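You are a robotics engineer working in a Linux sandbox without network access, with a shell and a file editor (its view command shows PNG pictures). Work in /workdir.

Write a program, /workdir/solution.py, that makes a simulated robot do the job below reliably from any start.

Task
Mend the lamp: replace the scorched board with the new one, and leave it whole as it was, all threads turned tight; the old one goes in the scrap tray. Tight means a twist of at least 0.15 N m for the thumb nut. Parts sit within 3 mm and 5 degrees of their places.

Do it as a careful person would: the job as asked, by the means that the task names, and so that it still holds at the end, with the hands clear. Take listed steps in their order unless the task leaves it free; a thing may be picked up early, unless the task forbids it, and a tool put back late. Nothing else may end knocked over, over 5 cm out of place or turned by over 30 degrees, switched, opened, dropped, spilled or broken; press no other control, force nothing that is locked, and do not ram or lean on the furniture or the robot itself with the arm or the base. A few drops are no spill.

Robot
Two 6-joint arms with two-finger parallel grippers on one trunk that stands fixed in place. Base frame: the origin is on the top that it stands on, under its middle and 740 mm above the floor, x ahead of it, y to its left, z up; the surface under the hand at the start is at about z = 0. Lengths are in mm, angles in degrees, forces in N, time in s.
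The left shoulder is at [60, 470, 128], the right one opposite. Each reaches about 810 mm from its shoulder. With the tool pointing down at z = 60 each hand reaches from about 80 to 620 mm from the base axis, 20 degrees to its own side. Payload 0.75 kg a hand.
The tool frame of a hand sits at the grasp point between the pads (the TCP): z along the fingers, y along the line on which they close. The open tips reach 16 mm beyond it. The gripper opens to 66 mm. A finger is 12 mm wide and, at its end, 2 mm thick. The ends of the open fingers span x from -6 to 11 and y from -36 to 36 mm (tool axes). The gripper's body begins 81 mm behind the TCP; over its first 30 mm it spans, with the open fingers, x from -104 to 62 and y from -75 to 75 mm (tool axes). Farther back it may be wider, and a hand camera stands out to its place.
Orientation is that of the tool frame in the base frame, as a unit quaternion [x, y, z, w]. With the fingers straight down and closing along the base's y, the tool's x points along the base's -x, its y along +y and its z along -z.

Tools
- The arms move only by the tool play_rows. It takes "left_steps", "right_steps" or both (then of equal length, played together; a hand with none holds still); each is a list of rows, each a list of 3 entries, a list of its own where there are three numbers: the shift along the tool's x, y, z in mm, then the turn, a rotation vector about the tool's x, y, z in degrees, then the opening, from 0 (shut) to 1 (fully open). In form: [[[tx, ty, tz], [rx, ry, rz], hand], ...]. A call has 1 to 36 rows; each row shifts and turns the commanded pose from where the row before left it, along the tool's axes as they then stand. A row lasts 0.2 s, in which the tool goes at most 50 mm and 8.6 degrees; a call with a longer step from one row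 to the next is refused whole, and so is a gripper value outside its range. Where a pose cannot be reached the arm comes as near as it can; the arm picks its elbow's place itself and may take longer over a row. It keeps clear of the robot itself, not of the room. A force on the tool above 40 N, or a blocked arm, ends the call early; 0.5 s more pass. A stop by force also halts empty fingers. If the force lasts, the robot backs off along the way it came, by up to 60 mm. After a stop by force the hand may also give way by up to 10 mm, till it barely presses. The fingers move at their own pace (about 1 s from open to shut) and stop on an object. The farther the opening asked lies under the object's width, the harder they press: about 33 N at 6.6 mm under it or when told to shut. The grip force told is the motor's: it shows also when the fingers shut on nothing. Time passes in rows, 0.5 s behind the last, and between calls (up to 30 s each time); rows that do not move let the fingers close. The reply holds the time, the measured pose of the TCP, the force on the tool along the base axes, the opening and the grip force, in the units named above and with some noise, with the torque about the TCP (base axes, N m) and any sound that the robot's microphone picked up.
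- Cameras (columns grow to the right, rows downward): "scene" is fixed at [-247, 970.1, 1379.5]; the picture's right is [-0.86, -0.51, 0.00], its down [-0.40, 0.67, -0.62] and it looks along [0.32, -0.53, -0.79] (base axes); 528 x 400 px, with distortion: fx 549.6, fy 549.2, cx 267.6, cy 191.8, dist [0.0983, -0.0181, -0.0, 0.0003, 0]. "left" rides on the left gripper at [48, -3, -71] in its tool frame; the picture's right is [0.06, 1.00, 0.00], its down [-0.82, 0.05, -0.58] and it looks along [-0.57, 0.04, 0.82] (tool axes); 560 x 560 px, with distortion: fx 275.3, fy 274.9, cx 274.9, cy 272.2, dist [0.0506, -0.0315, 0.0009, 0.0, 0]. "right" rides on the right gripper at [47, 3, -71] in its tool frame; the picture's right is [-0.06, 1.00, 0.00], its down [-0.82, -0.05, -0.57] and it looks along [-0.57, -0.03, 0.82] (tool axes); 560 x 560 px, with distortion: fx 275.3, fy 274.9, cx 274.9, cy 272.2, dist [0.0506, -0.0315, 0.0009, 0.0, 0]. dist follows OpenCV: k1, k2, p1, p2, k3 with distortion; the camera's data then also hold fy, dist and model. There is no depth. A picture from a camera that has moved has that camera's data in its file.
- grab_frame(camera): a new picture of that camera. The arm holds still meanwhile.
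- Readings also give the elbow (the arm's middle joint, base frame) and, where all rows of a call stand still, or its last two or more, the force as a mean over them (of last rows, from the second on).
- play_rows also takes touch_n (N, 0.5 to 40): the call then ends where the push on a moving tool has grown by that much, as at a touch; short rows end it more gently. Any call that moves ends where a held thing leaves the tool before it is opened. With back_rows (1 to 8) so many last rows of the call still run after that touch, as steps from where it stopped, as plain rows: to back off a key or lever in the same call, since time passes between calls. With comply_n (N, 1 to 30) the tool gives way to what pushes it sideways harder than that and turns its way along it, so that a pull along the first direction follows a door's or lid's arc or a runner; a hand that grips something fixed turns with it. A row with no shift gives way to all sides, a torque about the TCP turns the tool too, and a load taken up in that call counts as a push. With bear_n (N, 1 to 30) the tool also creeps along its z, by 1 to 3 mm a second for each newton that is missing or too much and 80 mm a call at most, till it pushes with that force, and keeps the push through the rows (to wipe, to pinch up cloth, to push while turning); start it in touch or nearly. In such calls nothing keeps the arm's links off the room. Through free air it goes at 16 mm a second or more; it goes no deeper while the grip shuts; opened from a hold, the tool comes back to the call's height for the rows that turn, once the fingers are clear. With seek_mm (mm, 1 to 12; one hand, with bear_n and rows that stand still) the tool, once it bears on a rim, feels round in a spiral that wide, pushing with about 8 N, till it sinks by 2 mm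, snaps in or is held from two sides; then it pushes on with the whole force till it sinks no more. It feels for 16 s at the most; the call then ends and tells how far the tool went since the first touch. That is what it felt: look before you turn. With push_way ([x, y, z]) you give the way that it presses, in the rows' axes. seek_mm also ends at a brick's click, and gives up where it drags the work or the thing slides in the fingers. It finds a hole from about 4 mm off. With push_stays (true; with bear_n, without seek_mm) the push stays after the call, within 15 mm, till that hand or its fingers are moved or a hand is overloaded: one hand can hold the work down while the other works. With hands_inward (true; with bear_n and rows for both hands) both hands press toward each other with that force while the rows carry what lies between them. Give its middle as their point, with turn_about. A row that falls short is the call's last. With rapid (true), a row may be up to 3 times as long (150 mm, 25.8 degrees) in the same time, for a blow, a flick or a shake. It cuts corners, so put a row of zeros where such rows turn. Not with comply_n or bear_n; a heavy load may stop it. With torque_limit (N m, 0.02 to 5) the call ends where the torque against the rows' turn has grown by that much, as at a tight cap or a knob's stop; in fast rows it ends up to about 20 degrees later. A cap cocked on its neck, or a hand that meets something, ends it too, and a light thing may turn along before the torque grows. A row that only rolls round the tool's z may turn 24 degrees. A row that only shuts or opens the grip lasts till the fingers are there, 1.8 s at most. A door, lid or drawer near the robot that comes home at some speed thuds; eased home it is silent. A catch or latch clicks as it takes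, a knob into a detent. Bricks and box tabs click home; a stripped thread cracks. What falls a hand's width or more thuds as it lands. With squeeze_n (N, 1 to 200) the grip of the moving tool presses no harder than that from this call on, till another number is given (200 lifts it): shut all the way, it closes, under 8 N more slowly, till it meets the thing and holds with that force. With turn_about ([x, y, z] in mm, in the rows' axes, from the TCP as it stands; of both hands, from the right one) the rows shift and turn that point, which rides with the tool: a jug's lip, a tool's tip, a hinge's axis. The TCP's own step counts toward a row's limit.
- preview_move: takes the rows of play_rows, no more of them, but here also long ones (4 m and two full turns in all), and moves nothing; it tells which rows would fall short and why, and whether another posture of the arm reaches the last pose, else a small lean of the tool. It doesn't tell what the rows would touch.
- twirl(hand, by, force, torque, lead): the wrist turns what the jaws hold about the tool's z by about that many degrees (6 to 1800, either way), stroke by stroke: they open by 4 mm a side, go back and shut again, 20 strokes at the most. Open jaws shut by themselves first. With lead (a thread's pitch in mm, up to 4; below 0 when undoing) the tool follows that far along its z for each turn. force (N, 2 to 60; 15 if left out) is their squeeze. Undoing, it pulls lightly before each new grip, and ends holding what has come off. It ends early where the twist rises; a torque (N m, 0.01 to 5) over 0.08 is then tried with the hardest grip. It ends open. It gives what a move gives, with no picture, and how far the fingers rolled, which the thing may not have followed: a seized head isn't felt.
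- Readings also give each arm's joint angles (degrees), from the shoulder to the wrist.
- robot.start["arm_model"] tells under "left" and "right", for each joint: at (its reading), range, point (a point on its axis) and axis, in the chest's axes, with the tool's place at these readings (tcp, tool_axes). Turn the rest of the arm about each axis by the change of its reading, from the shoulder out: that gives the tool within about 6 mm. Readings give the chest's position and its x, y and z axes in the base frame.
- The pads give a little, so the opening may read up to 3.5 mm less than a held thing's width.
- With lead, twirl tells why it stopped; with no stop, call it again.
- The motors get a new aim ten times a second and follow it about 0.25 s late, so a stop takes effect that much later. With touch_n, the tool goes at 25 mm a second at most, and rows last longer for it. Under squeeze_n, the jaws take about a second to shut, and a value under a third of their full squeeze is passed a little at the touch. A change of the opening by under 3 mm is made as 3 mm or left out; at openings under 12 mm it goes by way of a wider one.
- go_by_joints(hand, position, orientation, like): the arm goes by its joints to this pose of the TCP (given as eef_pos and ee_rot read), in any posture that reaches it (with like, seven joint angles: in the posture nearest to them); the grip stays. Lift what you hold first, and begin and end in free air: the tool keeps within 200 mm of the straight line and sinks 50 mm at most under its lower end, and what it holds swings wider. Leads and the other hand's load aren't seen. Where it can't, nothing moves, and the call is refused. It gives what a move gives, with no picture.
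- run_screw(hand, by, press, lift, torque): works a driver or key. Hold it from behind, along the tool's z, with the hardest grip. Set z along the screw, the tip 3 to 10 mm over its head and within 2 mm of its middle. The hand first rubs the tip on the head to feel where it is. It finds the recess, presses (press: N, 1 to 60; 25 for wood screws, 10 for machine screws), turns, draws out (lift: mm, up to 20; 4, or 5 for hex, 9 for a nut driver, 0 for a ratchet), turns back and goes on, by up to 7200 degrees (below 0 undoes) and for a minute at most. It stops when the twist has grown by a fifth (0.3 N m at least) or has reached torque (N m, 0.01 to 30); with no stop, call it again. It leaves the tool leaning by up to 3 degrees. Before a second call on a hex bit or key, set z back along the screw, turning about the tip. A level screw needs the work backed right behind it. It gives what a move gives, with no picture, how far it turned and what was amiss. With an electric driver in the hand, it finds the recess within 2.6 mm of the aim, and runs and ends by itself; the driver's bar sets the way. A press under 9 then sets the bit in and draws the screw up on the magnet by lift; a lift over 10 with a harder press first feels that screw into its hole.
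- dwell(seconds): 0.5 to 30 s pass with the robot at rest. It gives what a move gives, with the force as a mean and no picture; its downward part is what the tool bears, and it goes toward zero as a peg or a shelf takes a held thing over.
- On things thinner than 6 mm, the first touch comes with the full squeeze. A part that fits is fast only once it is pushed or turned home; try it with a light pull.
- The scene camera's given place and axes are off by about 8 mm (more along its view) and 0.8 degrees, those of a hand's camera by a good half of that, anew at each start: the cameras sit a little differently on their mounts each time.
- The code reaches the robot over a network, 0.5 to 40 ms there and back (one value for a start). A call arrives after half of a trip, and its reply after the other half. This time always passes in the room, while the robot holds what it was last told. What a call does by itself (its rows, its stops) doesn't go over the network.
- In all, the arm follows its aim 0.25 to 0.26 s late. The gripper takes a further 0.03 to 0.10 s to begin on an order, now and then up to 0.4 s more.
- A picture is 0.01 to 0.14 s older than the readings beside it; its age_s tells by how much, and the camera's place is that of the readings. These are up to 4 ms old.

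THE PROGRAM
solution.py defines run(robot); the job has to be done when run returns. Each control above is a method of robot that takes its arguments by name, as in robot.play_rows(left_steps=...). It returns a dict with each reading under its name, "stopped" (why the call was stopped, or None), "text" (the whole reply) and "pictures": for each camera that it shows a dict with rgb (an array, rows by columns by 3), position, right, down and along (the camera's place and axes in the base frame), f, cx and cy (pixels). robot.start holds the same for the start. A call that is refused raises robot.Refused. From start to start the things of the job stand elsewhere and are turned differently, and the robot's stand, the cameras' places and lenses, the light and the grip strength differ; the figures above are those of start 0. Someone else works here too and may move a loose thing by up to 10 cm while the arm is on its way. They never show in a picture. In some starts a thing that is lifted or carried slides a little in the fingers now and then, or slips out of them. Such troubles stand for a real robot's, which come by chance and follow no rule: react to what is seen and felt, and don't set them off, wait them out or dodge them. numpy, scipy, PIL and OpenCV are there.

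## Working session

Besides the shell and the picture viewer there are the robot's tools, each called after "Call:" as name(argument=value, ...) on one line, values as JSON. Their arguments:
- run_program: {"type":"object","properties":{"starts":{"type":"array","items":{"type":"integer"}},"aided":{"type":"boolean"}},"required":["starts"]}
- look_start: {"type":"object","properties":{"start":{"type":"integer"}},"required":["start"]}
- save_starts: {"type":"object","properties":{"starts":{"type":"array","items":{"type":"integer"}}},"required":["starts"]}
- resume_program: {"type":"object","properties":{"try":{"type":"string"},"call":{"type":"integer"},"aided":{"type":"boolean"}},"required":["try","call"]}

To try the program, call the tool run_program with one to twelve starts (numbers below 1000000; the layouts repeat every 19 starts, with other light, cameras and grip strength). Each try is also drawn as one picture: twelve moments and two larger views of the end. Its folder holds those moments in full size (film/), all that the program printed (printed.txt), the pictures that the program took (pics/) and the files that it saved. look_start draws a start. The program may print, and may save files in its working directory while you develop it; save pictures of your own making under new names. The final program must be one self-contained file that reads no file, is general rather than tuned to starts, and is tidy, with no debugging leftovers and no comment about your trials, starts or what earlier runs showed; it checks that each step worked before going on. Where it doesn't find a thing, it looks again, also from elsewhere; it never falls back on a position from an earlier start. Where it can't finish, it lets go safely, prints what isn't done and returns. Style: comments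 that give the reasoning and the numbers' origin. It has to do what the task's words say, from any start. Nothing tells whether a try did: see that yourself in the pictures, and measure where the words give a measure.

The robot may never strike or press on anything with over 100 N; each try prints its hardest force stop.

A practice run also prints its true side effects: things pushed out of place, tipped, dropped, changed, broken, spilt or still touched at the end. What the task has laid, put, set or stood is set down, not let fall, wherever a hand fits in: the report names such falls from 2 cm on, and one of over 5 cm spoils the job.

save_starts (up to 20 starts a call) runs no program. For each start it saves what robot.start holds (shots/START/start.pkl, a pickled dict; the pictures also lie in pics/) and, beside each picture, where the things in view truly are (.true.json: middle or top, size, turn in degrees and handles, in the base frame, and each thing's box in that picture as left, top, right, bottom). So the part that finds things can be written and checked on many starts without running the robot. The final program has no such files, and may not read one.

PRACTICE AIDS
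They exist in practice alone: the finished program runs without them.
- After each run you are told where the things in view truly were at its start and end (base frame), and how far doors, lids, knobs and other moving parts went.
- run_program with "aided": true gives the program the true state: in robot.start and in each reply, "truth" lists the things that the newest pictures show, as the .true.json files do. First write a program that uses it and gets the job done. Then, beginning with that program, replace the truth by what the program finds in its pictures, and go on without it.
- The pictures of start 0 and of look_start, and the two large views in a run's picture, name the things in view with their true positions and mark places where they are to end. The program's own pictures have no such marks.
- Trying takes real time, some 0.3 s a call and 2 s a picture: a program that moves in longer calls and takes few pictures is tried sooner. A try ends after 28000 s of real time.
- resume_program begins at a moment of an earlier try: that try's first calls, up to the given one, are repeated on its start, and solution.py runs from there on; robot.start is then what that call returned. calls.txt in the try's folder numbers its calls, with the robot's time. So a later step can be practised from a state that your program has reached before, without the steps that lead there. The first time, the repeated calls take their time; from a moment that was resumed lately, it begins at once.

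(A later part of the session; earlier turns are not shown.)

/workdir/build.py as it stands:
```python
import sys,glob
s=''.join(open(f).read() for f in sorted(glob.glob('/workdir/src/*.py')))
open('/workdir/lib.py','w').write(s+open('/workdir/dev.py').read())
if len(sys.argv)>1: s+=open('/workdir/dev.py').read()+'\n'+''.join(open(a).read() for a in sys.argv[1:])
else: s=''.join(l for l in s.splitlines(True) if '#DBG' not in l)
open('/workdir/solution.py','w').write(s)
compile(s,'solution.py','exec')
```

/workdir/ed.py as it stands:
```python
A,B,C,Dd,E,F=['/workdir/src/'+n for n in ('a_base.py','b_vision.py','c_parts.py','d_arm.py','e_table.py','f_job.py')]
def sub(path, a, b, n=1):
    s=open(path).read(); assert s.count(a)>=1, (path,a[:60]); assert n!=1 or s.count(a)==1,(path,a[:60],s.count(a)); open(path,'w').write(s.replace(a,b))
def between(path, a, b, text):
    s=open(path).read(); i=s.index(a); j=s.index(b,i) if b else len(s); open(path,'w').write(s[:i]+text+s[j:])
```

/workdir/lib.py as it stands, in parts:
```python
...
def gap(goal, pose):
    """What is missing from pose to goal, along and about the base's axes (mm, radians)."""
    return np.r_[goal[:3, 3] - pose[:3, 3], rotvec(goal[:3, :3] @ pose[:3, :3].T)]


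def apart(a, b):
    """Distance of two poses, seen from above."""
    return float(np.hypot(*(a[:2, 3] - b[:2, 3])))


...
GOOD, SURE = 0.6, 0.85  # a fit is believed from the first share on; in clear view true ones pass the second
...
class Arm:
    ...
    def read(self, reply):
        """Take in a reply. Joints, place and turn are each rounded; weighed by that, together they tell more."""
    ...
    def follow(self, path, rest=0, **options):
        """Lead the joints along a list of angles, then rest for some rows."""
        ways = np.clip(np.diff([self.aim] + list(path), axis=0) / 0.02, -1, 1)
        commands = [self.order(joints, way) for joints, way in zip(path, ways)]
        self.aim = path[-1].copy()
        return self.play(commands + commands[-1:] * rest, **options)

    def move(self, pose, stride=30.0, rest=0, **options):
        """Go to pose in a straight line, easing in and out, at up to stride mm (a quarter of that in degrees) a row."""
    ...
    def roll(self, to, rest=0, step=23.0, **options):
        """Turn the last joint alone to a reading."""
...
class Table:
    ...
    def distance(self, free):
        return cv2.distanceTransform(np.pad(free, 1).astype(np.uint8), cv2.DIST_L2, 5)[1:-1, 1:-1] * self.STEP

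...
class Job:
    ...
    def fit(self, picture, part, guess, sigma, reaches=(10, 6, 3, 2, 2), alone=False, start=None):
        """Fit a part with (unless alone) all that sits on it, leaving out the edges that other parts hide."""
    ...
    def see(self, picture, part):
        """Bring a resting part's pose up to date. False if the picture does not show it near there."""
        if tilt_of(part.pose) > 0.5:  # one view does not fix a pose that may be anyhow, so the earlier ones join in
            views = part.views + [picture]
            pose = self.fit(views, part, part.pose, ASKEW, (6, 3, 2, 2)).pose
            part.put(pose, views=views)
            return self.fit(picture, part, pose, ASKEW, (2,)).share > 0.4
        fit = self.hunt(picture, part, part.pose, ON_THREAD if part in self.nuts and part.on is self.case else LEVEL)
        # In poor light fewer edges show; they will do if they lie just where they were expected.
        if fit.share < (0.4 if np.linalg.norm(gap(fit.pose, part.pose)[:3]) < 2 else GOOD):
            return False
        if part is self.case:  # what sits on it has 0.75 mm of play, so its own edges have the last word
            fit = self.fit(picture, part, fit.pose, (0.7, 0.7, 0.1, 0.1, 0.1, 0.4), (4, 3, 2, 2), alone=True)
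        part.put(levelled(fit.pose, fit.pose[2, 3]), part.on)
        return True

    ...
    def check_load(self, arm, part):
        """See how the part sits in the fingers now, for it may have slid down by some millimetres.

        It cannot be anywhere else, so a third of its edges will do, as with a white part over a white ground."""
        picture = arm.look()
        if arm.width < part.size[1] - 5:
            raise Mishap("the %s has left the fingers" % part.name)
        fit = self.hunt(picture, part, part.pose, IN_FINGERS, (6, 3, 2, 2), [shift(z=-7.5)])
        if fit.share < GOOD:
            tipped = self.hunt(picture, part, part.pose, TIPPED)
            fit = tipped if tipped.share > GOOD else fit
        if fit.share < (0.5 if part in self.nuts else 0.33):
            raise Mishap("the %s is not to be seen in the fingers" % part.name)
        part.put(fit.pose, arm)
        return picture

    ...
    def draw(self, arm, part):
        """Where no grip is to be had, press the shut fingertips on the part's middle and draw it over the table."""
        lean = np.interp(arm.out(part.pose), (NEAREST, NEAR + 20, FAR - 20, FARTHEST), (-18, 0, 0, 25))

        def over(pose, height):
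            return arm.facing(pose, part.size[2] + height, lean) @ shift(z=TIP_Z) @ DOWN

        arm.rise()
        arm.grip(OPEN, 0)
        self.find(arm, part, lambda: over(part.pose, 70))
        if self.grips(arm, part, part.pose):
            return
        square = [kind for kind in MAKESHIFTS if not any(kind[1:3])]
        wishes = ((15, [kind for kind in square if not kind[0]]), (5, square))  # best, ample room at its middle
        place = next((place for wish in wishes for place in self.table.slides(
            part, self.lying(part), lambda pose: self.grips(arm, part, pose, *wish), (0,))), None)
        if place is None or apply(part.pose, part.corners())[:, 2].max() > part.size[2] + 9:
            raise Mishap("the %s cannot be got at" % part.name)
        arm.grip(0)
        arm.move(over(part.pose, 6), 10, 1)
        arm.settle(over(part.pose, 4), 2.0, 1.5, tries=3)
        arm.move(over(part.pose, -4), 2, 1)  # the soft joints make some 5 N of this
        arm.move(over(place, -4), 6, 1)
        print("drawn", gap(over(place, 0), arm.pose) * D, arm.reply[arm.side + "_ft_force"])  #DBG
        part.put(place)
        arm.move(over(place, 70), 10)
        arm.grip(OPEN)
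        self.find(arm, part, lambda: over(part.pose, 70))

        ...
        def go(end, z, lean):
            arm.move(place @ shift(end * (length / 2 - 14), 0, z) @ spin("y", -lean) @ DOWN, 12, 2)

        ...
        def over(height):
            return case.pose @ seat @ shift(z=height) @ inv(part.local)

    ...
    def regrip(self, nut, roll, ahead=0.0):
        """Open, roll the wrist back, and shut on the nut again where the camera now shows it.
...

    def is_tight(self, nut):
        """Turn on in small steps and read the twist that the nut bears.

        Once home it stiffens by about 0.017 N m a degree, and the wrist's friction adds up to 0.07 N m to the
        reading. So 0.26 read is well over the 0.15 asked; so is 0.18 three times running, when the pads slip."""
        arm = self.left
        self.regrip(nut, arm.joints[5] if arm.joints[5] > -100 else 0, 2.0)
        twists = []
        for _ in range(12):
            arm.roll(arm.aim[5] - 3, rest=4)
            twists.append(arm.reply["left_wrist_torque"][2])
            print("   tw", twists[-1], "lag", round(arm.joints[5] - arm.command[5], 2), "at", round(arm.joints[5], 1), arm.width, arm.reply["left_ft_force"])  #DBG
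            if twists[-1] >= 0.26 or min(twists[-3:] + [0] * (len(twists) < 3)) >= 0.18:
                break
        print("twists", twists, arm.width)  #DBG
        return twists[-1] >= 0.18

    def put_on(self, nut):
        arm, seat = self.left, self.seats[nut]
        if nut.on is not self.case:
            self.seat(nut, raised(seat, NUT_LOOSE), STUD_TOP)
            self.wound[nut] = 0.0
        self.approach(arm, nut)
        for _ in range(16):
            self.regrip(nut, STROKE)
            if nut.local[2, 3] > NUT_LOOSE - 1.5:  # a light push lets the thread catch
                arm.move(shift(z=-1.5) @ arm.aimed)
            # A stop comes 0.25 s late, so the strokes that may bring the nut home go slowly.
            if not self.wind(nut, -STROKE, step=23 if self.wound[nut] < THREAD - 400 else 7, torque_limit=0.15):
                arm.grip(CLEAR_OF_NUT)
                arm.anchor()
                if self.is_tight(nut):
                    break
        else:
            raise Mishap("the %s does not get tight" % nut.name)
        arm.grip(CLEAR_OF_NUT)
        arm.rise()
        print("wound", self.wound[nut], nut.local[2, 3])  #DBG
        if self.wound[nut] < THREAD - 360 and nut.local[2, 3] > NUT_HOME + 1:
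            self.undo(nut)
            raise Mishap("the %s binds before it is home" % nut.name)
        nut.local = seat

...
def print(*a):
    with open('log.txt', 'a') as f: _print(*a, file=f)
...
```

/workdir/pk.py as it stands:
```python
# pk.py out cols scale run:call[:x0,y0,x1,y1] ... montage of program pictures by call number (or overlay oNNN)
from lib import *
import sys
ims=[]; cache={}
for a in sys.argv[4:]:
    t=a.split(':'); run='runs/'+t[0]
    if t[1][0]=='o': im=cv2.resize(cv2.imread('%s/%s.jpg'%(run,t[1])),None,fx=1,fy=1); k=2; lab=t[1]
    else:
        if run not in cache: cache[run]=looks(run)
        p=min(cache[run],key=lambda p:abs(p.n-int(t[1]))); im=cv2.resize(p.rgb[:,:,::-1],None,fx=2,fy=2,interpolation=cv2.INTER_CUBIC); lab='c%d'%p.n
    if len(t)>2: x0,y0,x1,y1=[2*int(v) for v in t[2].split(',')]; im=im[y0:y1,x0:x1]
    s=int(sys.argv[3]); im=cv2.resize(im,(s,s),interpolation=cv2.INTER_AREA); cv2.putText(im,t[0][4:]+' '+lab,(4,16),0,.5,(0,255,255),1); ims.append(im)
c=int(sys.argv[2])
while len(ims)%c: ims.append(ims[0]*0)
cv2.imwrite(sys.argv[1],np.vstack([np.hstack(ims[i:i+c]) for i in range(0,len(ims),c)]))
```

View /workdir/v/a.png

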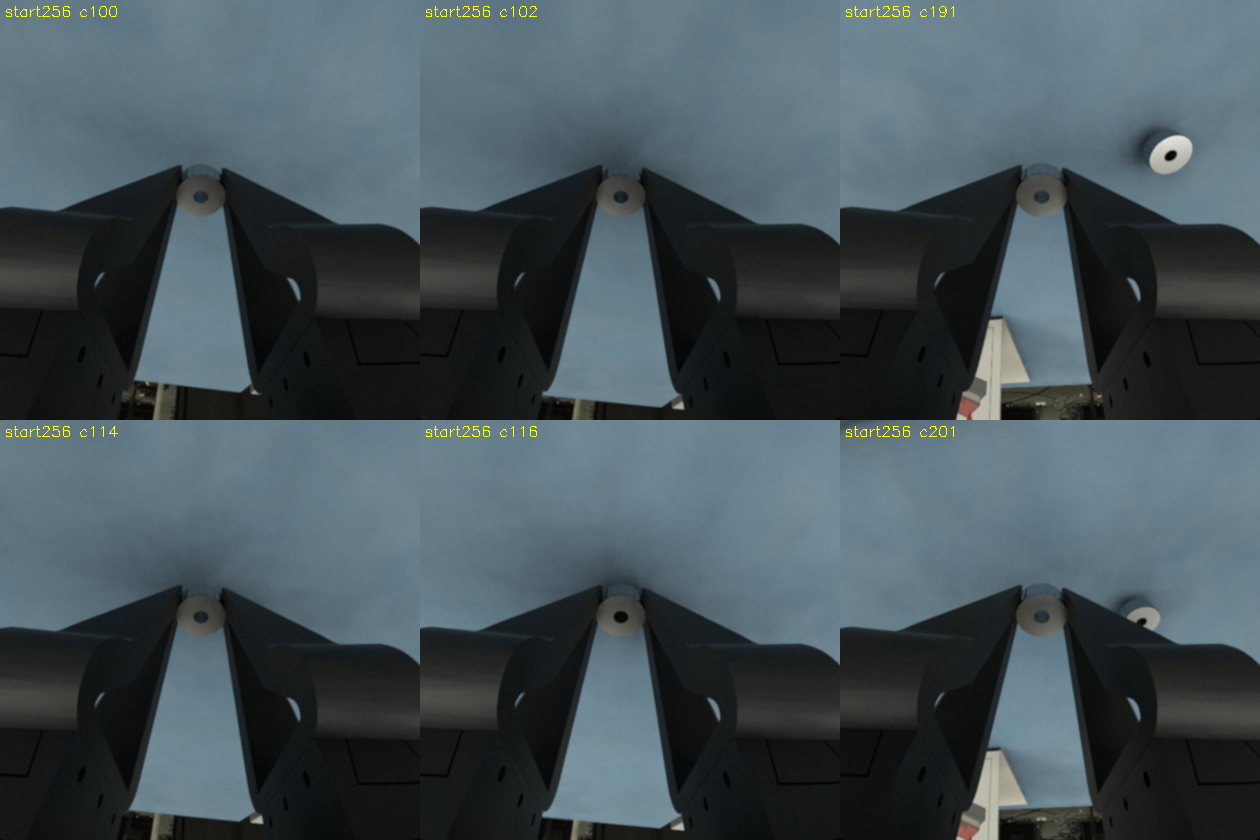

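```bash
cd /workdir; python3 - <<'E'
from ed import *
sub(F,'''        It cannot be anywhere else, so a third of its edges will do, as with a white part over a white ground."""''',
'''        It cannot be anywhere else, so a third of its edges will do, as with a white part over a white ground.
        Only a nut, which has few edges, must show half of them if it seems to have moved."""''')
sub(F,'''        if fit.share < (0.5 if part in self.nuts else 0.33):''',
'''        if fit.share < (0.5 if part in self.nuts and distance(fit.pose, part.pose) > 2 else 0.33):''')
sub(F,'''(0.4 if np.linalg.norm(gap(fit.pose, part.pose)[:3]) < 2 else GOOD)''','''(0.4 if distance(fit.pose, part.pose) < 2 else GOOD)''')
sub(A,'''def apart(a, b):''','''def distance(a, b):
    return float(np.linalg.norm(a[:3, 3] - b[:3, 3]))


def apart(a, b):''')
E
grep -h "Could not" runs/0{22,28,30,47,49,51,53}_start*/log.txt | sed 's/stopped in row [0-9]* //' | cut -c1-130 | sort | uniq -c | sort -rn; ls -d runs/0{22,28,30,47,49,51,53}_start* | wc -l
```

```text
     10 Could not lay the scorched board in the scrap tray: no bare place for the scorched board.
      7 Could not turn the first nut tight: the first nut is not to be seen.
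      7 Could not take off the second nut: the second nut is not to be seen in the fingers.
      7 Could not take off the reflector: the fingers do not get to the reflector.
      7 Could not find the lamp and the new board: the views of the lamp case do not agree.
      6 Could not turn the second nut tight: the second nut is not to be seen in the fingers.
      6 Could not turn the second nut tight: the second nut binds before it is home.
      6 Could not take off the second nut: no bare place for the second nut.
      6 Could not take off the first nut: the lamp cannot be brought within reach.
      6 Could not lay the scorched board in the scrap tray: the views of the scrap tray do not agree.
      6 Could not fit the new board: the fingers missed the new board.
      5 Could not turn the second nut tight: the second nut does not go on.
      5 Could not turn the first nut tight: the first nut is not where it should be.
      5 Could not take off the second nut: the second nut is not where it should be.
      5 Could not put back the reflector: the reflector is not to be seen.
      5 Could not fit the new board: the new board does not go on.
      4 Could not turn the second nut tight: the second nut is not between the fingers.
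      4 Could not take off the lens: (left hand): the force on the tool passed its limit at 40 N (the readings are from after the stop); t
      3 Could not turn the first nut tight: the first nut is not between the fingers.
      3 Could not take off the lens: something lies under the lens.
      3 Could not fit the new board: (left hand): the held thing left the tool; the commanded pose is now the measured one.
      2 Could not turn the second nut tight: the fingers do not get to the second nut.
      2 Could not turn the first nut tight: the first nut is not to be seen in the fingers.
      2 Could not turn the first nut tight: the first nut does not sit in its place.
      2 Could not turn the first nut tight: the first nut does not go on.
      2 Could not take off the lens: (left hand): the held thing left the tool; the commanded pose is now the measured one.
      2 Could not put back the reflector: (left hand): the held thing left the tool; the commanded pose is now the measured one.
      2 Could not put back the lens: the lens does not go on.
      2 Could not lay the scorched board in the scrap tray: the scorched board does not come off.
      2 Could not lay the scorched board in the scrap tray: something lies under the scorched board.
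      2 Could not lay the scorched board in the scrap tray: (left hand): the force on the tool passed its limit at 42 N (the readings are 
      2 Could not lay the scorched board in the scrap tray: (left hand): the force on the tool passed its limit at 40 N (the readings are 
      1 Could not take off the second nut: the second nut is not between the fingers.
      1 Could not take off the reflector: the reflector is not to be seen in the fingers.
      1 Could not take off the reflector: the lamp case is not to be seen.
      1 Could not take off the reflector: (left hand): the held thing left the tool; the commanded pose is now the measured one.
      1 Could not take off the first nut: the first nut is not to be seen in the fingers.
      1 Could not put back the reflector: the reflector is not between the fingers.
      1 Could not put back the lens: (left hand): the held thing left the tool; the commanded pose is now the measured one.
      1 Could not lay the scorched board in the scrap tray: (left hand): the held thing left the tool; the commanded pose is now the measu
      1 Could not lay the scorched board in the scrap tray: (left hand): the force on the tool passed its limit at 47 N (the readings are 
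      1 Could not fit the new board: the new board is not to be seen.
      1 Could not fit the new board: (left hand): the force on the tool passed its limit at 42 N (the readings are from after the stop); t
84
```

```bash
cd /workdir; for f in runs/05[13]_start*/log.txt; do grep -B3 "^twists" $f | grep -E "tw |twists" | awk -v f=$(basename $(dirname $f)) '/^ +tw/{s=s" "$2"/"$4} /^twists/{print f, s; s=""}'; done
```

```text
051_start238  0.35/2.39
051_start238  0.19/1.21 0.25/1.59 0.23/1.6
051_start239  0.33/1.99
051_start239  0.36/2.46
051_start240  0.39/2.43
051_start240  0.26/1.9
051_start241  0.35/2.51
051_start241  0.22/1.71 0.22/1.82 0.29/2.03
051_start242  0.18/1.25 0.33/1.82
051_start242  0.21/1.23 0.19/1.64 0.27/1.71
051_start244  0.0/0.41 0.03/0.69 0.26/1.82
051_start244  0.24/1.49 0.24/1.58 0.25/1.81
051_start245  0.18/1.07 0.24/1.56 0.25/1.97
051_start245  0.07/0.73 0.02/0.3 0.04/0.68
051_start245  0.16/1.19 0.25/1.78 0.32/1.89
051_start246  0.31/2.04
051_start246  0.41/2.61
051_start247  0.26/1.62
051_start247  0.22/1.31 0.29/1.89
051_start248  0.29/1.88
051_start248  0.31/2.02
051_start249  0.02/0.44 0.23/1.43 0.31/2.12
051_start249  0.17/1.21 0.25/1.86 0.29/1.9
053_start250  0.13/1.21 0.22/1.7 0.28/1.8
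053_start250  0.28/1.64
053_start251  0.16/1.32 0.2/1.69 0.26/1.72
053_start251  0.29/2.08
053_start252  0.11/0.98 0.2/1.82 0.3/2.1
053_start252  0.27/1.81
053_start253  0.17/1.34 0.27/2.0
053_start253  0.04/0.4 0.02/0.42 0.01/0.52
053_start253  0.22/1.6 0.28/1.99
053_start254  0.3/1.99
053_start254  0.25/1.63 0.25/1.81 0.28/2.02
053_start255  0.23/1.4 0.3/2.2
053_start255  0.43/2.59
053_start256  0.25/1.5 0.24/1.42 0.24/2.0
053_start256  0.0/-0.13 0.12/0.7 0.3/1.91
053_start257  0.33/2.57
053_start257  0.18/1.5 0.23/1.4 0.26/2.01
053_start258  0.29/2.32
053_start258  0.33/2.07
053_start259  0.03/0.19 0.16/1.29 0.26/2.0
053_start259  0.29/1.79
053_start260  0.21/1.61 0.24/1.69 0.25/1.9
053_start260  0.21/1.3 0.22/1.41 0.33/1.81
053_start261  0.34/2.1
053_start261  0.21/1.3 0.26/1.8
```

View /workdir/start0/pics/000_scene.png

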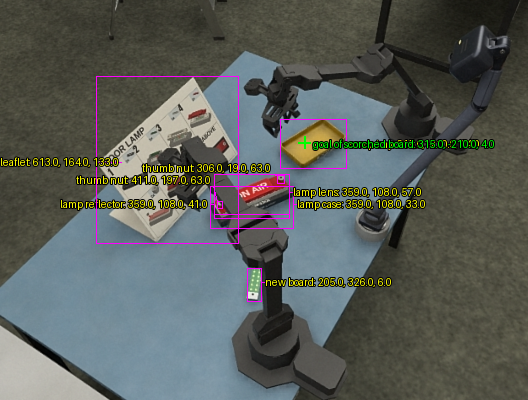

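```bash
cd /workdir; ls start0 start0/pics shots/0 shots/0/pics runs/053_start255 | head -70; cat shots/0/pics/*scene*.true.json | head -c 2500; grep -rl -i goal shots/*/pics/*.json | head -3
```

```text
runs/053_start255:
calls.txt
ck_0.pkl
ck_1.pkl
ck_10.pkl
ck_11.pkl
ck_12.pkl
ck_2.pkl
ck_3.pkl
ck_4.pkl
ck_5.pkl
ck_6.pkl
ck_7.pkl
ck_8.pkl
ck_9.pkl
film
film.png
log.txt
looks.pkl
map.png
o187.jpg
o195.jpg
o244.jpg
o260.jpg
o267.jpg
o275.jpg
o282.jpg
o346.jpg
o365.jpg
pics
printed.txt
solution.py

shots/0:
pics
start.pkl

shots/0/pics:
000_left.json
000_left.png
000_left.true.json
000_right.json
000_right.png
000_right.true.json
000_scene.json
000_scene.png
000_scene.true.json

start0:
pics

start0/pics:
000_left.json
000_left.png
000_right.json
000_right.png
000_scene.json
000_scene.png
{"time_s": 0.0, "things": [{"name": "lamp case", "centre": [359.0, 108.0, 33.0], "size": [250.0, 80.0, 65.0], "yaw": -120.0, "tilt": 0, "foot_top_z": [0.0, 65.0], "box": [210, 186, 293, 228]}, {"name": "new board", "centre": [205.0, 326.0, 6.0], "size": [140.0, 30.0, 12.0], "yaw": 113.0, "tilt": 0, "foot_top_z": [0.0, 12.0], "box": [247, 268, 261, 301]}, {"name": "lamp reflector", "centre": [359.0, 108.0, 41.0], "size": [230.0, 52.0, 18.0], "yaw": -120.0, "tilt": 0, "foot_top_z": [32.0, 50.0], "box": [214, 186, 289, 218]}, {"name": "lamp lens", "centre": [359.0, 108.0, 57.0], "size": [230.0, 52.0, 15.0], "yaw": -120.0, "tilt": 0, "foot_top_z": [50.0, 65.0], "box": [214, 174, 289, 214]}, {"name": "thumb nut", "centre": [411.0, 197.0, 63.0], "size": [22.0, 22.0, 16.0], "yaw": -120.0, "tilt": 0, "foot_top_z": [55.0, 71.0], "box": [217, 201, 222, 208]}, {"name": "thumb nut", "centre": [306.0, 19.0, 63.0], "size": [22.0, 22.0, 16.0], "yaw": -120.0, "tilt": 0, "foot_top_z": [55.0, 71.0], "box":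 [277, 175, 284, 183]}, {"name": "scrap tray", "top": [315.0, -210.0, 4.0], "size": [190.0, 110.0], "yaw": -109.0}, {"name": "scrap tray", "centre": [315.0, -210.0, 14.0], "size": [200.0, 120.0, 28.0], "yaw": -109.0, "tilt": 0, "foot_top_z": [0.0, 28.0], "box": [280, 119, 346, 168]}, {"name": "leaflet", "centre": [613.0, 164.0, 133.0], "size": [420.0, 193.0, 265.0], "yaw": -91.0, "tilt": 0, "foot_top_z": [0.0, 265.0], "box": [96, 76, 238, 243]}]}
```

```bash
cd /workdir; cp -r src old/src_ctx9a; python3 - <<'E'
from ed import *
s=open(F).read()
a=s.index('    def is_tight(self, nut):'); b=s.index('    def put_on(self, nut):')
s=s[:a]+'''    def is_tight(self, nut):
        """Turn on in small steps, till the twist reads twice the 0.15 N m asked or sags because the pads slip.

        Once home the nut stiffens by about 0.017 N m a degree. The wrist's friction and the noise add up to
        0.07 N m to a reading, so 0.23 twice running is enough too."""
        arm = self.left
        self.regrip(nut, arm.joints[5] if arm.joints[5] > -100 else 0, 2.0)
        twists = [0.0]
        for _ in range(12):
            arm.roll(arm.aim[5] - 3, rest=4)
            twists.append(arm.reply["left_wrist_torque"][2])
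            print("   tw", twists[-1], "lag", round(arm.joints[5] - arm.command[5], 2), "at", round(arm.joints[5], 1), arm.width, arm.reply["left_grasp_force"], arm.reply["left_ft_force"])  #DBG
            if twists[-1] >= 0.3 or max(twists) > max(0.2, twists[-1] + 0.07):
                break
        print("twists", twists, arm.width)  #DBG
        return twists[-1] >= 0.3 or np.minimum(twists[1:], twists[:-1]).max() >= 0.23

'''+s[b:]
open(F,'w').write(s)
s=open(A).read()
s='''"""Mend the door lamp: replace its scorched board with the new one.

The lamp is a stack on two studs: case, board, reflector, lens and two thumb nuts. The left arm takes it apart,
lays the parts on bare table, and builds it up again round the new board. The right arm helps where the left
does not reach: at the scrap tray, and to slide a lamp that stands too far off, which is slid back at the end.

The holes have under 1 mm of play, while the arms' readings are off by millimetres and degrees. So each arm
first learns its camera's mount and its joints' offsets from its own pictures. From then on every part is
placed by fitting a model of its edges to the hand camera's picture: before it is gripped, while it is held,
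and after it is let go. A step whose check fails raises Mishap and is tried again from how things then stand.

Lengths are in mm and angles in degrees; a pose is a 4 x 4 matrix, in the base frame unless said otherwise.
"""
'''+s
open(A,'w').write(s)
E
python3 build.py full.py
```

```text
(no output)
```

Call:
run_program(starts=[262,263,264,265,266,267,268,269,270,271,272,273])

```text
start 262: the program ran to its end; ended at 845 s after 639 calls; force stops 0; side effects: none; picture: runs/054_start262/film.png
truly, at the start (base frame, mm): lamp case middle [310.0, 136.0, 33.0], turned -119.0 degrees; new board middle [294.0, 376.0, 6.0], turned 120.0 degrees; lamp reflector middle [310.0, 136.0, 41.0], turned -119.0 degrees; lamp lens middle [310.0, 136.0, 57.0], turned -119.0 degrees; thumb nut middle [359.0, 226.0, 63.0], turned -119.0 degrees; thumb nut middle [260.0, 45.0, 63.0], turned -119.0 degrees; scrap tray top [250.0, -208.0, 4.0], turned -110.0 degrees; leaflet middle [583.0, 95.0, 133.0], turned -76.0 degrees; scrap tray middle [250.0, -208.0, 14.0], turned -110.0 degrees
truly, at the end (base frame, mm): lamp case middle [303.0, 141.0, 33.0], turned -120.0 degrees; lamp reflector middle [304.0, 141.0, 41.0], turned -120.0 degrees; lamp lens middle [303.0, 141.0, 57.0], turned -120.0 degrees; thumb nut middle [354.0, 230.0, 63.0], turned 117.0 degrees; thumb nut middle [251.0, 52.0, 63.0], turned 109.0 degrees; scorched board middle [251.0, -207.0, 10.0], turned -110.0 degrees; scrap tray top [250.0, -208.0, 4.0], turned -110.0 degrees; scrap tray middle [250.0, -208.0, 14.0], turned -110.0 degrees

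start 263: the program ran to its end; ended at 857 s after 631 calls; force stops 0; side effects: none; picture: runs/054_start263/film.png
truly, at the start (base frame, mm): lamp case middle [245.0, 94.0, 33.0], turned -86.0 degrees; new board middle [273.0, 347.0, 6.0], turned 63.0 degrees; lamp reflector middle [245.0, 94.0, 41.0], turned -86.0 degrees; lamp lens middle [245.0, 94.0, 57.0], turned -86.0 degrees; thumb nut middle [238.0, 197.0, 63.0], turned -86.0 degrees; thumb nut middle [252.0, -9.0, 63.0], turned -86.0 degrees; scrap tray top [252.0, -185.0, 4.0], turned -27.0 degrees; scrap tray middle [252.0, -185.0, 14.0], turned -27.0 degrees; leaflet middle [599.0, 27.0, 133.0], turned -95.0 degrees
truly, at the end (base frame, mm): lamp case middle [240.0, 95.0, 33.0], turned -87.0 degrees; lamp reflector middle [240.0, 96.0, 41.0], turned -87.0 degrees; lamp lens middle [241.0, 96.0, 57.0], turned -87.0 degrees; thumb nut middle [236.0, 198.0, 63.0], turned 152.0 degrees; thumb nut middle [245.0, -8.0, 63.0], turned 103.0 degrees; scorched board middle [251.0, -190.0, 10.0], turned 152.0 degrees; scrap tray top [249.0, -189.0, 4.0], turned -28.0 degrees; scrap tray middle [249.0, -189.0, 14.0], turned -28.0 degrees

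start 264: the program ran to its end; ended at 918 s after 682 calls; force stops 0; side effects: none; picture: runs/054_start264/film.png
truly, at the start (base frame, mm): lamp case middle [301.0, 63.0, 33.0], turned -84.0 degrees; new board middle [215.0, 341.0, 6.0], turned 103.0 degrees; lamp reflector middle [301.0, 63.0, 41.0], turned -84.0 degrees; lamp lens middle [301.0, 63.0, 57.0], turned -84.0 degrees; thumb nut middle [290.0, 166.0, 63.0], turned -84.0 degrees; thumb nut middle [311.0, -39.0, 63.0], turned -84.0 degrees; scrap tray top [282.0, -221.0, 4.0], turned -111.0 degrees; scrap tray middle [282.0, -221.0, 14.0], turned -111.0 degrees; leaflet middle [551.0, 177.0, 133.0], turned -88.0 degrees
truly, at the end (base frame, mm): lamp case middle [298.0, 63.0, 33.0], turned -84.0 degrees; lamp reflector middle [299.0, 64.0, 41.0], turned -84.0 degrees; lamp lens middle [299.0, 64.0, 57.0], turned -84.0 degrees; thumb nut middle [287.0, 166.0, 63.0], turned 177.0 degrees; thumb nut middle [310.0, -39.0, 63.0], turned 146.0 degrees; scorched board middle [281.0, -220.0, 10.0], turned -112.0 degrees; scrap tray top [282.0, -221.0, 4.0], turned -111.0 degrees; scrap tray middle [282.0, -221.0, 14.0], turned -111.0 degrees; leaflet middle [551.0, 177.0, 133.0], turned -88.0 degrees

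start 265: the program ran to its end; ended at 881 s after 638 calls; force stops 0; side effects: none; picture: runs/054_start265/film.png
truly, at the start (base frame, mm): lamp case middle [276.0, 182.0, 33.0], turned -93.0 degrees; new board middle [400.0, 254.0, 6.0], turned -71.0 degrees; lamp reflector middle [276.0, 182.0, 41.0], turned -93.0 degrees; lamp lens middle [276.0, 182.0, 57.0], turned -93.0 degrees; thumb nut middle [281.0, 285.0, 63.0], turned -93.0 degrees; thumb nut middle [272.0, 79.0, 63.0], turned -93.0 degrees; scrap tray top [288.0, -112.0, 4.0], turned -108.0 degrees; scrap tray middle [288.0, -112.0, 14.0], turned -108.0 degrees
truly, at the end (base frame, mm): lamp case middle [271.0, 183.0, 33.0], turned -93.0 degrees; lamp reflector middle [272.0, 182.0, 41.0], turned -93.0 degrees; lamp lens middle [272.0, 182.0, 57.0], turned -93.0 degrees; thumb nut middle [277.0, 285.0, 63.0], turned 141.0 degrees; thumb nut middle [266.0, 80.0, 63.0], turned 150.0 degrees; scorched board middle [288.0, -110.0, 10.0], turned -109.0 degrees; scrap tray top [288.0, -112.0, 4.0], turned -108.0 degrees; scrap tray middle [288.0, -112.0, 14.0], turned -108.0 degrees

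start 266: the program ran to its end; ended at 859 s after 630 calls; force stops 0; side effects: none; picture: runs/054_start266/film.png
truly, at the start (base frame, mm): lamp case middle [359.0, 108.0, 33.0], turned -120.0 degrees; new board middle [205.0, 326.0, 6.0], turned 113.0 degrees; lamp reflector middle [359.0, 108.0, 41.0], turned -120.0 degrees; lamp lens middle [359.0, 108.0, 57.0], turned -120.0 degrees; thumb nut middle [411.0, 197.0, 63.0], turned -120.0 degrees; thumb nut middle [306.0, 19.0, 63.0], turned -120.0 degrees; scrap tray top [315.0, -210.0, 4.0], turned -109.0 degrees; scrap tray middle [315.0, -210.0, 14.0], turned -109.0 degrees; leaflet middle [613.0, 164.0, 133.0], turned -91.0 degrees
truly, at the end (base frame, mm): lamp case middle [350.0, 114.0, 33.0], turned -121.0 degrees; lamp reflector middle [350.0, 114.0, 41.0], turned -121.0 degrees; lamp lens middle [350.0, 113.0, 57.0], turned -121.0 degrees; thumb nut middle [402.0, 203.0, 63.0], turned 160.0 degrees; thumb nut middle [297.0, 25.0, 63.0], turned 112.0 degrees; scorched board middle [311.0, -209.0, 10.0], turned -109.0 degrees; scrap tray top [311.0, -209.0, 4.0], turned -109.0 degrees; scrap tray middle [311.0, -209.0, 14.0], turned -109.0 degrees

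start 267: the program ran to its end; ended at 900 s after 674 calls; force stops 0; side effects: none; picture: runs/054_start267/film.png
truly, at the start (base frame, mm): lamp case middle [364.0, 79.0, 33.0], turned -80.0 degrees; new board middle [89.0, 235.0, 6.0], turned 179.0 degrees; lamp reflector middle [364.0, 79.0, 41.0], turned -80.0 degrees; lamp lens middle [364.0, 79.0, 57.0], turned -80.0 degrees; thumb nut middle [346.0, 181.0, 63.0], turned -80.0 degrees; thumb nut middle [381.0, -22.0, 63.0], turned -80.0 degrees; scrap tray top [335.0, -208.0, 4.0], turned -144.0 degrees; scrap tray middle [335.0, -208.0, 14.0], turned -144.0 degrees; leaflet middle [576.0, -14.0, 133.0], turned -89.0 degrees
truly, at the end (base frame, mm): lamp case middle [362.0, 76.0, 33.0], turned -80.0 degrees; lamp reflector middle [362.0, 77.0, 41.0], turned -80.0 degrees; lamp lens middle [362.0, 77.0, 57.0], turned -80.0 degrees; thumb nut middle [344.0, 178.0, 63.0], turned 163.0 degrees; thumb nut middle [379.0, -25.0, 63.0], turned 152.0 degrees; scorched board middle [335.0, -207.0, 10.0], turned -144.0 degrees; scrap tray top [335.0, -208.0, 4.0], turned -144.0 degrees; scrap tray middle [335.0, -208.0, 14.0], turned -144.0 degrees

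start 268: the program ran to its end; ended at 932 s after 676 calls; force stops 0; side effects: none; picture: runs/054_start268/film.png
truly, at the start (base frame, mm): lamp case middle [428.0, 71.0, 33.0], turned -92.0 degrees; new board middle [265.0, 222.0, 6.0], turned -128.0 degrees; lamp reflector middle [428.0, 71.0, 41.0], turned -92.0 degrees; lamp lens middle [428.0, 71.0, 57.0], turned -92.0 degrees; thumb nut middle [432.0, 174.0, 63.0], turned -92.0 degrees; thumb nut middle [424.0, -32.0, 63.0], turned -92.0 degrees; scrap tray top [213.0, -181.0, 4.0], turned 77.0 degrees; scrap tray middle [213.0, -181.0, 14.0], turned 77.0 degrees; leaflet middle [651.0, -200.0, 133.0], turned -88.0 degrees
truly, at the end (base frame, mm): lamp case middle [423.0, 64.0, 33.0], turned -92.0 degrees; lamp reflector middle [423.0, 64.0, 41.0], turned -92.0 degrees; lamp lens middle [423.0, 64.0, 57.0], turned -92.0 degrees; thumb nut middle [426.0, 167.0, 63.0], turned 114.0 degrees; thumb nut middle [419.0, -39.0, 63.0], turned 150.0 degrees; scorched board middle [212.0, -181.0, 10.0], turned -104.0 degrees; scrap tray middle [213.0, -181.0, 14.0], turned 77.0 degrees

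start 269: the program ran to its end; ended at 858 s after 653 calls; force stops 0; side effects: none; picture: runs/054_start269/film.png
truly, at the start (base frame, mm): lamp case middle [247.0, 159.0, 33.0], turned -164.0 degrees; new board middle [346.0, 307.0, 6.0], turned -42.0 degrees; lamp reflector middle [247.0, 159.0, 41.0], turned -164.0 degrees; lamp lens middle [247.0, 159.0, 57.0], turned -164.0 degrees; thumb nut middle [345.0, 188.0, 63.0], turned -164.0 degrees; thumb nut middle [148.0, 131.0, 63.0], turned -164.0 degrees; scrap tray top [289.0, -184.0, 4.0], turned -81.0 degrees; scrap tray middle [289.0, -184.0, 14.0], turned -81.0 degrees; leaflet middle [598.0, 179.0, 133.0], turned -100.0 degrees
truly, at the end (base frame, mm): lamp case middle [244.0, 167.0, 33.0], turned -163.0 degrees; lamp reflector middle [244.0, 168.0, 41.0], turned -163.0 degrees; lamp lens middle [244.0, 168.0, 57.0], turned -163.0 degrees; thumb nut middle [343.0, 197.0, 63.0], turned 71.0 degrees; thumb nut middle [145.0, 138.0, 63.0], turned 50.0 degrees; scorched board middle [285.0, -185.0, 10.0], turned -81.0 degrees; scrap tray top [285.0, -185.0, 4.0], turned -81.0 degrees; scrap tray middle [285.0, -185.0, 14.0], turned -81.0 degrees

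start 270: the program ran to its end; ended at 820 s after 620 calls; force stops 0; side effects: none; picture: runs/054_start270/film.png
truly, at the start (base frame, mm): lamp case middle [337.0, 148.0, 33.0], turned -78.0 degrees; new board middle [204.0, 23.0, 6.0], turned 75.0 degrees; lamp reflector middle [337.0, 148.0, 41.0], turned -78.0 degrees; lamp lens middle [337.0, 148.0, 57.0], turned -78.0 degrees; thumb nut middle [316.0, 249.0, 63.0], turned -78.0 degrees; thumb nut middle [357.0, 47.0, 63.0], turned -78.0 degrees; scrap tray top [289.0, -267.0, 4.0], turned -82.0 degrees; leaflet middle [565.0, 26.0, 133.0], turned -94.0 degrees; scrap tray middle [289.0, -267.0, 14.0], turned -82.0 degrees
truly, at the end (base frame, mm): lamp case middle [328.0, 149.0, 33.0], turned -79.0 degrees; lamp reflector middle [328.0, 149.0, 41.0], turned -80.0 degrees; lamp lens middle [329.0, 149.0, 57.0], turned -79.0 degrees; thumb nut middle [309.0, 250.0, 63.0], turned 147.0 degrees; thumb nut middle [347.0, 47.0, 63.0], turned 152.0 degrees; scorched board middle [290.0, -268.0, 10.0], turned -82.0 degrees; scrap tray top [289.0, -267.0, 4.0], turned -82.0 degrees; scrap tray middle [289.0, -267.0, 14.0], turned -82.0 degrees

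start 271: the program ran to its end; ended at 836 s after 634 calls; force stops 1, the hardest at 42 N; side effects: none; picture: runs/054_start271/film.png
truly, at the start (base frame, mm): lamp case middle [372.0, 190.0, 33.0], turned -97.0 degrees; new board middle [78.0, 339.0, 6.0], turned -169.0 degrees; lamp reflector middle [372.0, 190.0, 41.0], turned -97.0 degrees; lamp lens middle [372.0, 190.0, 57.0], turned -97.0 degrees; thumb nut middle [384.0, 292.0, 63.0], turned -97.0 degrees; thumb nut middle [360.0, 87.0, 63.0], turned -97.0 degrees; scrap tray top [182.0, 116.0, 4.0], turned 99.0 degrees; scrap tray middle [182.0, 116.0, 14.0], turned 99.0 degrees
truly, at the end (base frame, mm): lamp case middle [366.0, 192.0, 33.0], turned -96.0 degrees; lamp reflector middle [367.0, 192.0, 41.0], turned -96.0 degrees; lamp lens middle [367.0, 191.0, 57.0], turned -96.0 degrees; thumb nut middle [377.0, 294.0, 63.0], turned 141.0 degrees; thumb nut middle [355.0, 89.0, 63.0], turned 154.0 degrees; scorched board middle [181.0, 115.0, 10.0], turned -81.0 degrees; scrap tray top [182.0, 116.0, 4.0], turned 99.0 degrees; scrap tray middle [182.0, 116.0, 14.0], turned 99.0 degrees

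start 272: the program ran to its end; ended at 952 s after 689 calls; force stops 0; side effects: none; picture: runs/054_start272/film.png
truly, at the start (base frame, mm): lamp case middle [416.0, 74.0, 33.0], turned -95.0 degrees; new board middle [174.0, 229.0, 6.0], turned 160.0 degrees; lamp reflector middle [416.0, 74.0, 41.0], turned -95.0 degrees; lamp lens middle [416.0, 74.0, 57.0], turned -95.0 degrees; thumb nut middle [424.0, 176.0, 63.0], turned -95.0 degrees; thumb nut middle [408.0, -29.0, 63.0], turned -95.0 degrees; scrap tray top [218.0, -213.0, 4.0], turned 63.0 degrees; scrap tray middle [218.0, -213.0, 14.0], turned 63.0 degrees; leaflet middle [669.0, -6.0, 133.0], turned -86.0 degrees
truly, at the end (base frame, mm): lamp case middle [416.0, 75.0, 33.0], turned -94.0 degrees; lamp reflector middle [416.0, 75.0, 41.0], turned -94.0 degrees; lamp lens middle [416.0, 75.0, 57.0], turned -95.0 degrees; thumb nut middle [423.0, 178.0, 63.0], turned 145.0 degrees; thumb nut middle [408.0, -27.0, 63.0], turned 159.0 degrees; scorched board middle [214.0, -211.0, 10.0], turned -118.0 degrees; scrap tray top [215.0, -211.0, 4.0], turned 63.0 degrees; scrap tray middle [215.0, -211.0, 14.0], turned 63.0 degrees

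start 273: the program ran to its end; ended at 1008 s after 708 calls; force stops 0; side effects: none; picture: runs/054_start273/film.png
truly, at the start (base frame, mm): lamp case middle [430.0, -37.0, 33.0], turned -125.0 degrees; new board middle [252.0, 128.0, 6.0], turned 103.0 degrees; lamp reflector middle [430.0, -37.0, 41.0], turned -125.0 degrees; lamp lens middle [430.0, -37.0, 57.0], turned -125.0 degrees; thumb nut middle [489.0, 48.0, 63.0], turned -125.0 degrees; thumb nut middle [371.0, -121.0, 63.0], turned -125.0 degrees; scrap tray top [407.0, -322.0, 4.0], turned -58.0 degrees; scrap tray middle [407.0, -322.0, 14.0], turned -58.0 degrees; leaflet middle [670.0, -21.0, 133.0], turned -94.0 degrees
truly, at the end (base frame, mm): lamp case middle [433.0, -41.0, 33.0], turned -125.0 degrees; lamp reflector middle [434.0, -42.0, 41.0], turned -125.0 degrees; lamp lens middle [434.0, -42.0, 57.0], turned -125.0 degrees; thumb nut middle [493.0, 42.0, 63.0], turned 99.0 degrees; thumb nut middle [374.0, -125.0, 63.0], turned 128.0 degrees; scorched board middle [408.0, -323.0, 10.0], turned 122.0 degrees; scrap tray middle [407.0, -322.0, 14.0], turned -58.0 degrees
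```

```bash
cd /workdir; for s in $(seq 262 273); do echo "== $s"; grep -hE "Could not|Not done|twists|drawn|Traceback|fallen|sound|heard" runs/054_start$s/log.txt | cut -c1-200; done; grep -B12 -A14 "passed its limit" runs/054_start271/log.txt | cut -c1-220 | head -50
```

```text
== 262
twists [0.0, 0.29, 0.28, 0.28, 0.3] 19.3
twists [0.0, 0.38] 19.3
== 263
twists [0.0, 0.28, 0.33] 20.0
twists [0.0, 0.24, 0.27, 0.32] 20.4
== 264
twists [0.0, 0.07, 0.0, -0.08, 0.08, 0.17, 0.26, 0.26, 0.35] 19.2
twists [0.0, 0.25, 0.27, 0.36] 19.9
== 265
twists [0.0, 0.09, 0.1, -0.01, -0.09, 0.13, 0.15, 0.28, 0.31] 19.2
twists [0.0, 0.17, 0.25, 0.29, 0.29, 0.27, 0.27, 0.19] 20.4
== 266
twists [0.0, 0.23, 0.32] 18.9
twists [0.0, 0.3] 19.2
== 267
twists [0.0, 0.32] 19.3
twists [0.0, 0.27, 0.4] 19.3
== 268
twists [0.0, 0.27, 0.28, 0.33] 19.1
twists [0.0, 0.28, 0.3] 19.1
== 269
twists [0.0, 0.3] 19.0
twists [0.0, 0.25, 0.22, 0.16] 20.1
twists [0.0, 0.18, 0.31] 19.0
== 270
twists [0.0, 0.17, 0.25, 0.26, 0.32] 19.2
twists [0.0, 0.31] 19.2
== 271
Could not fit the new board: stopped in row 3 (left hand): the force on the tool passed its limit at 42 N (the readings are from after the stop); the commanded pose is now the measured one.
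drawn [ 0.8  -1.21 -0.17 -0.12 -0.2  -0.03] [-5.3, 9.6, 16.4]
twists [0.0, 0.34] 19.2
twists [0.0, 0.23, 0.24, 0.31] 19.4
== 272
twists [0.0, 0.31] 20.2
twists [0.0, 0.24, 0.26, 0.29, 0.36] 19.2
== 273
twists [0.0, 0.36] 19.5
twists [0.0, 0.3] 19.5
lift scorched board [-0.5   0.25 10.84  0.17  0.23 -0.03] [1.0, -0.6, -6.4]
    fit 247 c250 scorched board 0.99 198 [-0.02  0.03 -0.27  0.05 -0.01 -0.  ] 0.01s
    fit 248 c254 scrap tray 0.91 23 [-0.2  -1.31 -0.17  0.    0.    0.03] 0.01s
    fit 249 c258 scorched board 0.97 201 [-0.06 -0.05  0.19 -0.14  0.27  0.12] 0.01s
    fit 250 c260 scorched board 0.98 201 [ 0.07  0.09 -0.16  0.16 -0.27 -0.05] 0.01s
lower scorched board 6 [5.5 5.3] [-0.19  0.24  0.6  -0.11  0.05 -0.13]
    fit 251 c262 scorched board 0.97 200 [-0.01  0.04  0.    0.17  0.03  0.03] 0.01s
lower scorched board -1.5 [-0.29 -0.08] [-0.47  1.12  0.19  0.07  0.22  0.03]
    fit 252 c265 scorched board 0.98 225 [ 1.22  0.27 -0.52  0.   -0.01 -0.15] 0.01s
STEP 6 fit the new board call 266 t 367
CHECKPOINT 6 call 266 t 367.0
    fit 253 c272 new board 0.99 221 [-0.8   0.56 -1.16 -0.01  0.   -0.07] 0.02s
  [call 277 play_rows t=382] {} stops so far: 1, the hardest at 42 N / stopped in row 3 (left hand): the force on the tool passed its limit at 42 N (the readings are from after the stop); the commanded pose is now the me
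Could not fit the new board: stopped in row 3 (left hand): the force on the tool passed its limit at 42 N (the readings are from after the stop); the commanded pose is now the measured one.
STEP 6 fit the new board call 282 t 388
    fit 260 c287 new board 0.27 124 [ 1.09 -3.07  0.4  -0.   -0.01 -0.08] 0.12s
    spot 261 c290 new board 0.99 250 [101.03 339.02  -0.7 ] 10.8 0.0 0.12s
    fit 262 c294 new board 0.99 223 [ 0.06  0.28 -1.22 -0.   -0.01 -0.01] 0.02s
drawn [ 0.8  -1.21 -0.17 -0.12 -0.2  -0.03] [-5.3, 9.6, 16.4]
    fit 263 c305 new board 0.99 225 [-0.93  1.79 -0.01 -0.01 -0.02 -0.25] 0.02s
    fit 264 c311 new board 0.99 229 [ 0.04 -0.22  0.35  0.   -0.01 -0.06] 0.02s
    fit 265 c313 new board 0.99 208 [ 0.26 -0.09  0.11 -0.02 -0.12  0.  ] 0.02s
    fit 266 c319 new board 0.99 199 [-0.21  0.06  0.04 -0.11 -0.21  0.1 ] 0.01s
    fit 267 c324 lamp case 0.98 94 [-0.28 -2.6   0.53  0.02  0.03  0.77] 0.02s
    fit 268 c324 lamp case alone 0.98 94 [-0.01 -0.    0.    0.01  0.01  0.  ] 0.01s
    fit 269 c325 new board 0.99 198 [ 0.01  0.01 -0.01 -0.18 -0.07  0.03] 0.01s
    fit 270 c329 new board 0.99 202 [-0.05 -0.18  0.3  -0.07  0.25 -0.1 ] 0.01s
    fit 271 c344 new board 0.96 195 [ 0.05  0.02 -0.14  0.1  -0.25 -0.09] 0.01s
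```

```bash
cd /workdir; sed -n 268,283p runs/054_start271/calls.txt | cut -c1-330; python3 pk.py v/a.png 3 420 054_start271:272 054_start271:287 054_start271:294; grep -h "drawn" runs/*/log.txt | tail -22
```

```text
268 369.8 s play_rows
269 372.3 s play_rows
270 373.0 s go_by_joints
271 374.3 s play_rows
272 374.3 s grab_frame
273 375.9 s play_rows
274 378.2 s play_rows
275 379.1 s play_rows
276 381.0 s play_rows
277 382.1 s play_rows
278 382.9 s go_by_joints
279 384.4 s play_rows
280 386.8 s play_rows
281 387.5 s go_by_joints
282 388.4 s play_rows
283 389.2 s play_rows
drawn [ 1.31 -2.41  0.17 -0.43 -0.06  0.2 ] [-4.5, 12.7, 21.9]
drawn [-0.16 -1.57  1.1  -0.28 -0.04 -0.21] [-9.1, 7.6, 14.6]
drawn [ 0.76  1.22  3.73 -0.05 -0.1   0.21] [-8.8, 9.9, 0.7]
drawn [-1.2   0.85  2.65  0.49  0.27 -0.2 ] [1.7, -3.8, -2.7]
drawn [ 2.04  1.55  3.09 -0.16 -0.05  0.32] [-7.3, 7.8, 2.1]
drawn [-2.28  3.96 -0.66  0.71  0.97 -0.11] [6.5, -6.6, 5.4]
drawn [ 1.77  2.85 -1.47  0.26  0.28  0.35] [-12.8, 9.5, 4.4]
drawn [-0.99  0.57 -1.42  0.09  0.24  0.13] [-11.2, 11.4, 4.4]
drawn [-3.95  2.2  -0.57  0.95  0.91 -0.17] [5.4, -6.7, 5.5]
drawn [-4.89  2.64 -0.67  0.67  0.97 -0.31] [6.7, -5.0, 4.9]
drawn [-3.47  2.08  0.43  0.72  0.29 -0.3 ] [5.3, -6.8, 1.4]
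drawn [-2.39  0.86  0.44  0.65  0.37 -0.48] [5.0, -7.2, 1.8]
drawn [4.96 4.85 0.28 0.3  0.17 0.7 ] [-9.7, 9.9, 2.8]
drawn [-3.69  1.15 -0.63  0.83  0.67 -0.22] [2.4, -2.4, 1.0]
drawn [ 4.65  6.92 -3.55  0.86  0.52  0.62] [-5.7, 8.0, 5.7]
drawn [ 0.46  2.3   0.75  0.22 -0.02  0.13] [-10.4, 15.0, 2.1]
drawn [-1.85 -2.19  0.07 -0.63  0.14 -0.27] [1.2, 14.3, 21.4]
drawn [-1.6  -0.56 -0.18 -0.1   0.18 -0.38] [1.3, 11.5, 16.8]
drawn [-0.49  0.69  3.34  0.11  0.1  -0.17] [-0.4, 8.4, 2.3]
drawn [ 0.8  -1.21 -0.17 -0.12 -0.2  -0.03] [-5.3, 9.6, 16.4]
```

View /workdir/v/a.png

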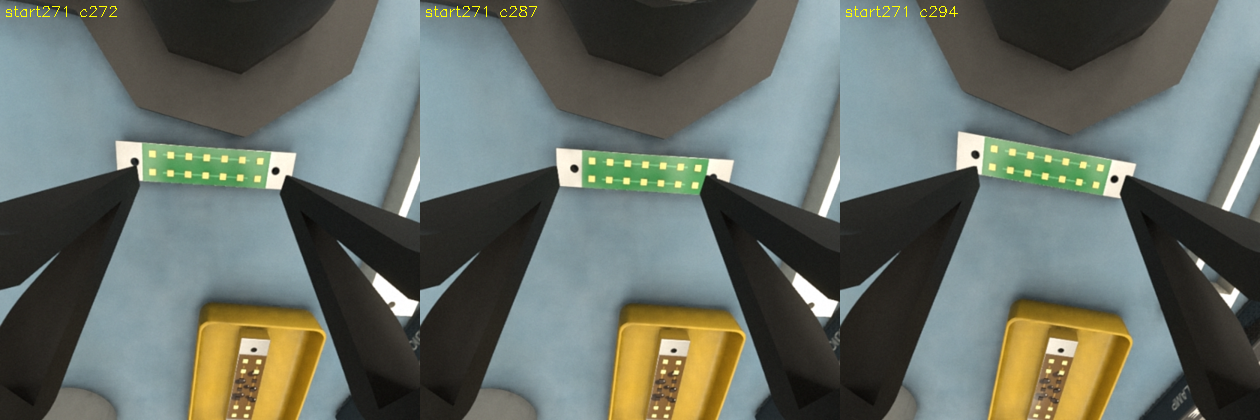

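```bash
cd /workdir; python3 - <<'E'
from ed import *
sub(F,'''        arm.move(over(part.pose, -4), 2, 1)  # the soft joints make some 5 N of this
        arm.move(over(place, -4), 6, 1)
''','''        arm.follow([arm.aim], 5, bear_n=3)  # the tips grip better than the table does, so a light push will do
        print("borne", gap(over(part.pose, 0), arm.pose) * D, arm.reply[arm.side + "_ft_force"], arm.reply["text"][-300:])  #DBG
        arm.move(over(place, 4), 5, 1, bear_n=3)
''')
E
cat rs.sh; ./rs.sh 054_start271 6 7
```

```text
#!/bin/bash
# rs.sh try step : build for resuming, print the call number
echo "FIRST,LAST,FROM=$2,${3:-99},'$1'" > o.py; python3 build.py full.py o.py; grep "CHECKPOINT $2 " runs/$1/log.txt
CHECKPOINT 6 call 266 t 367.0
```

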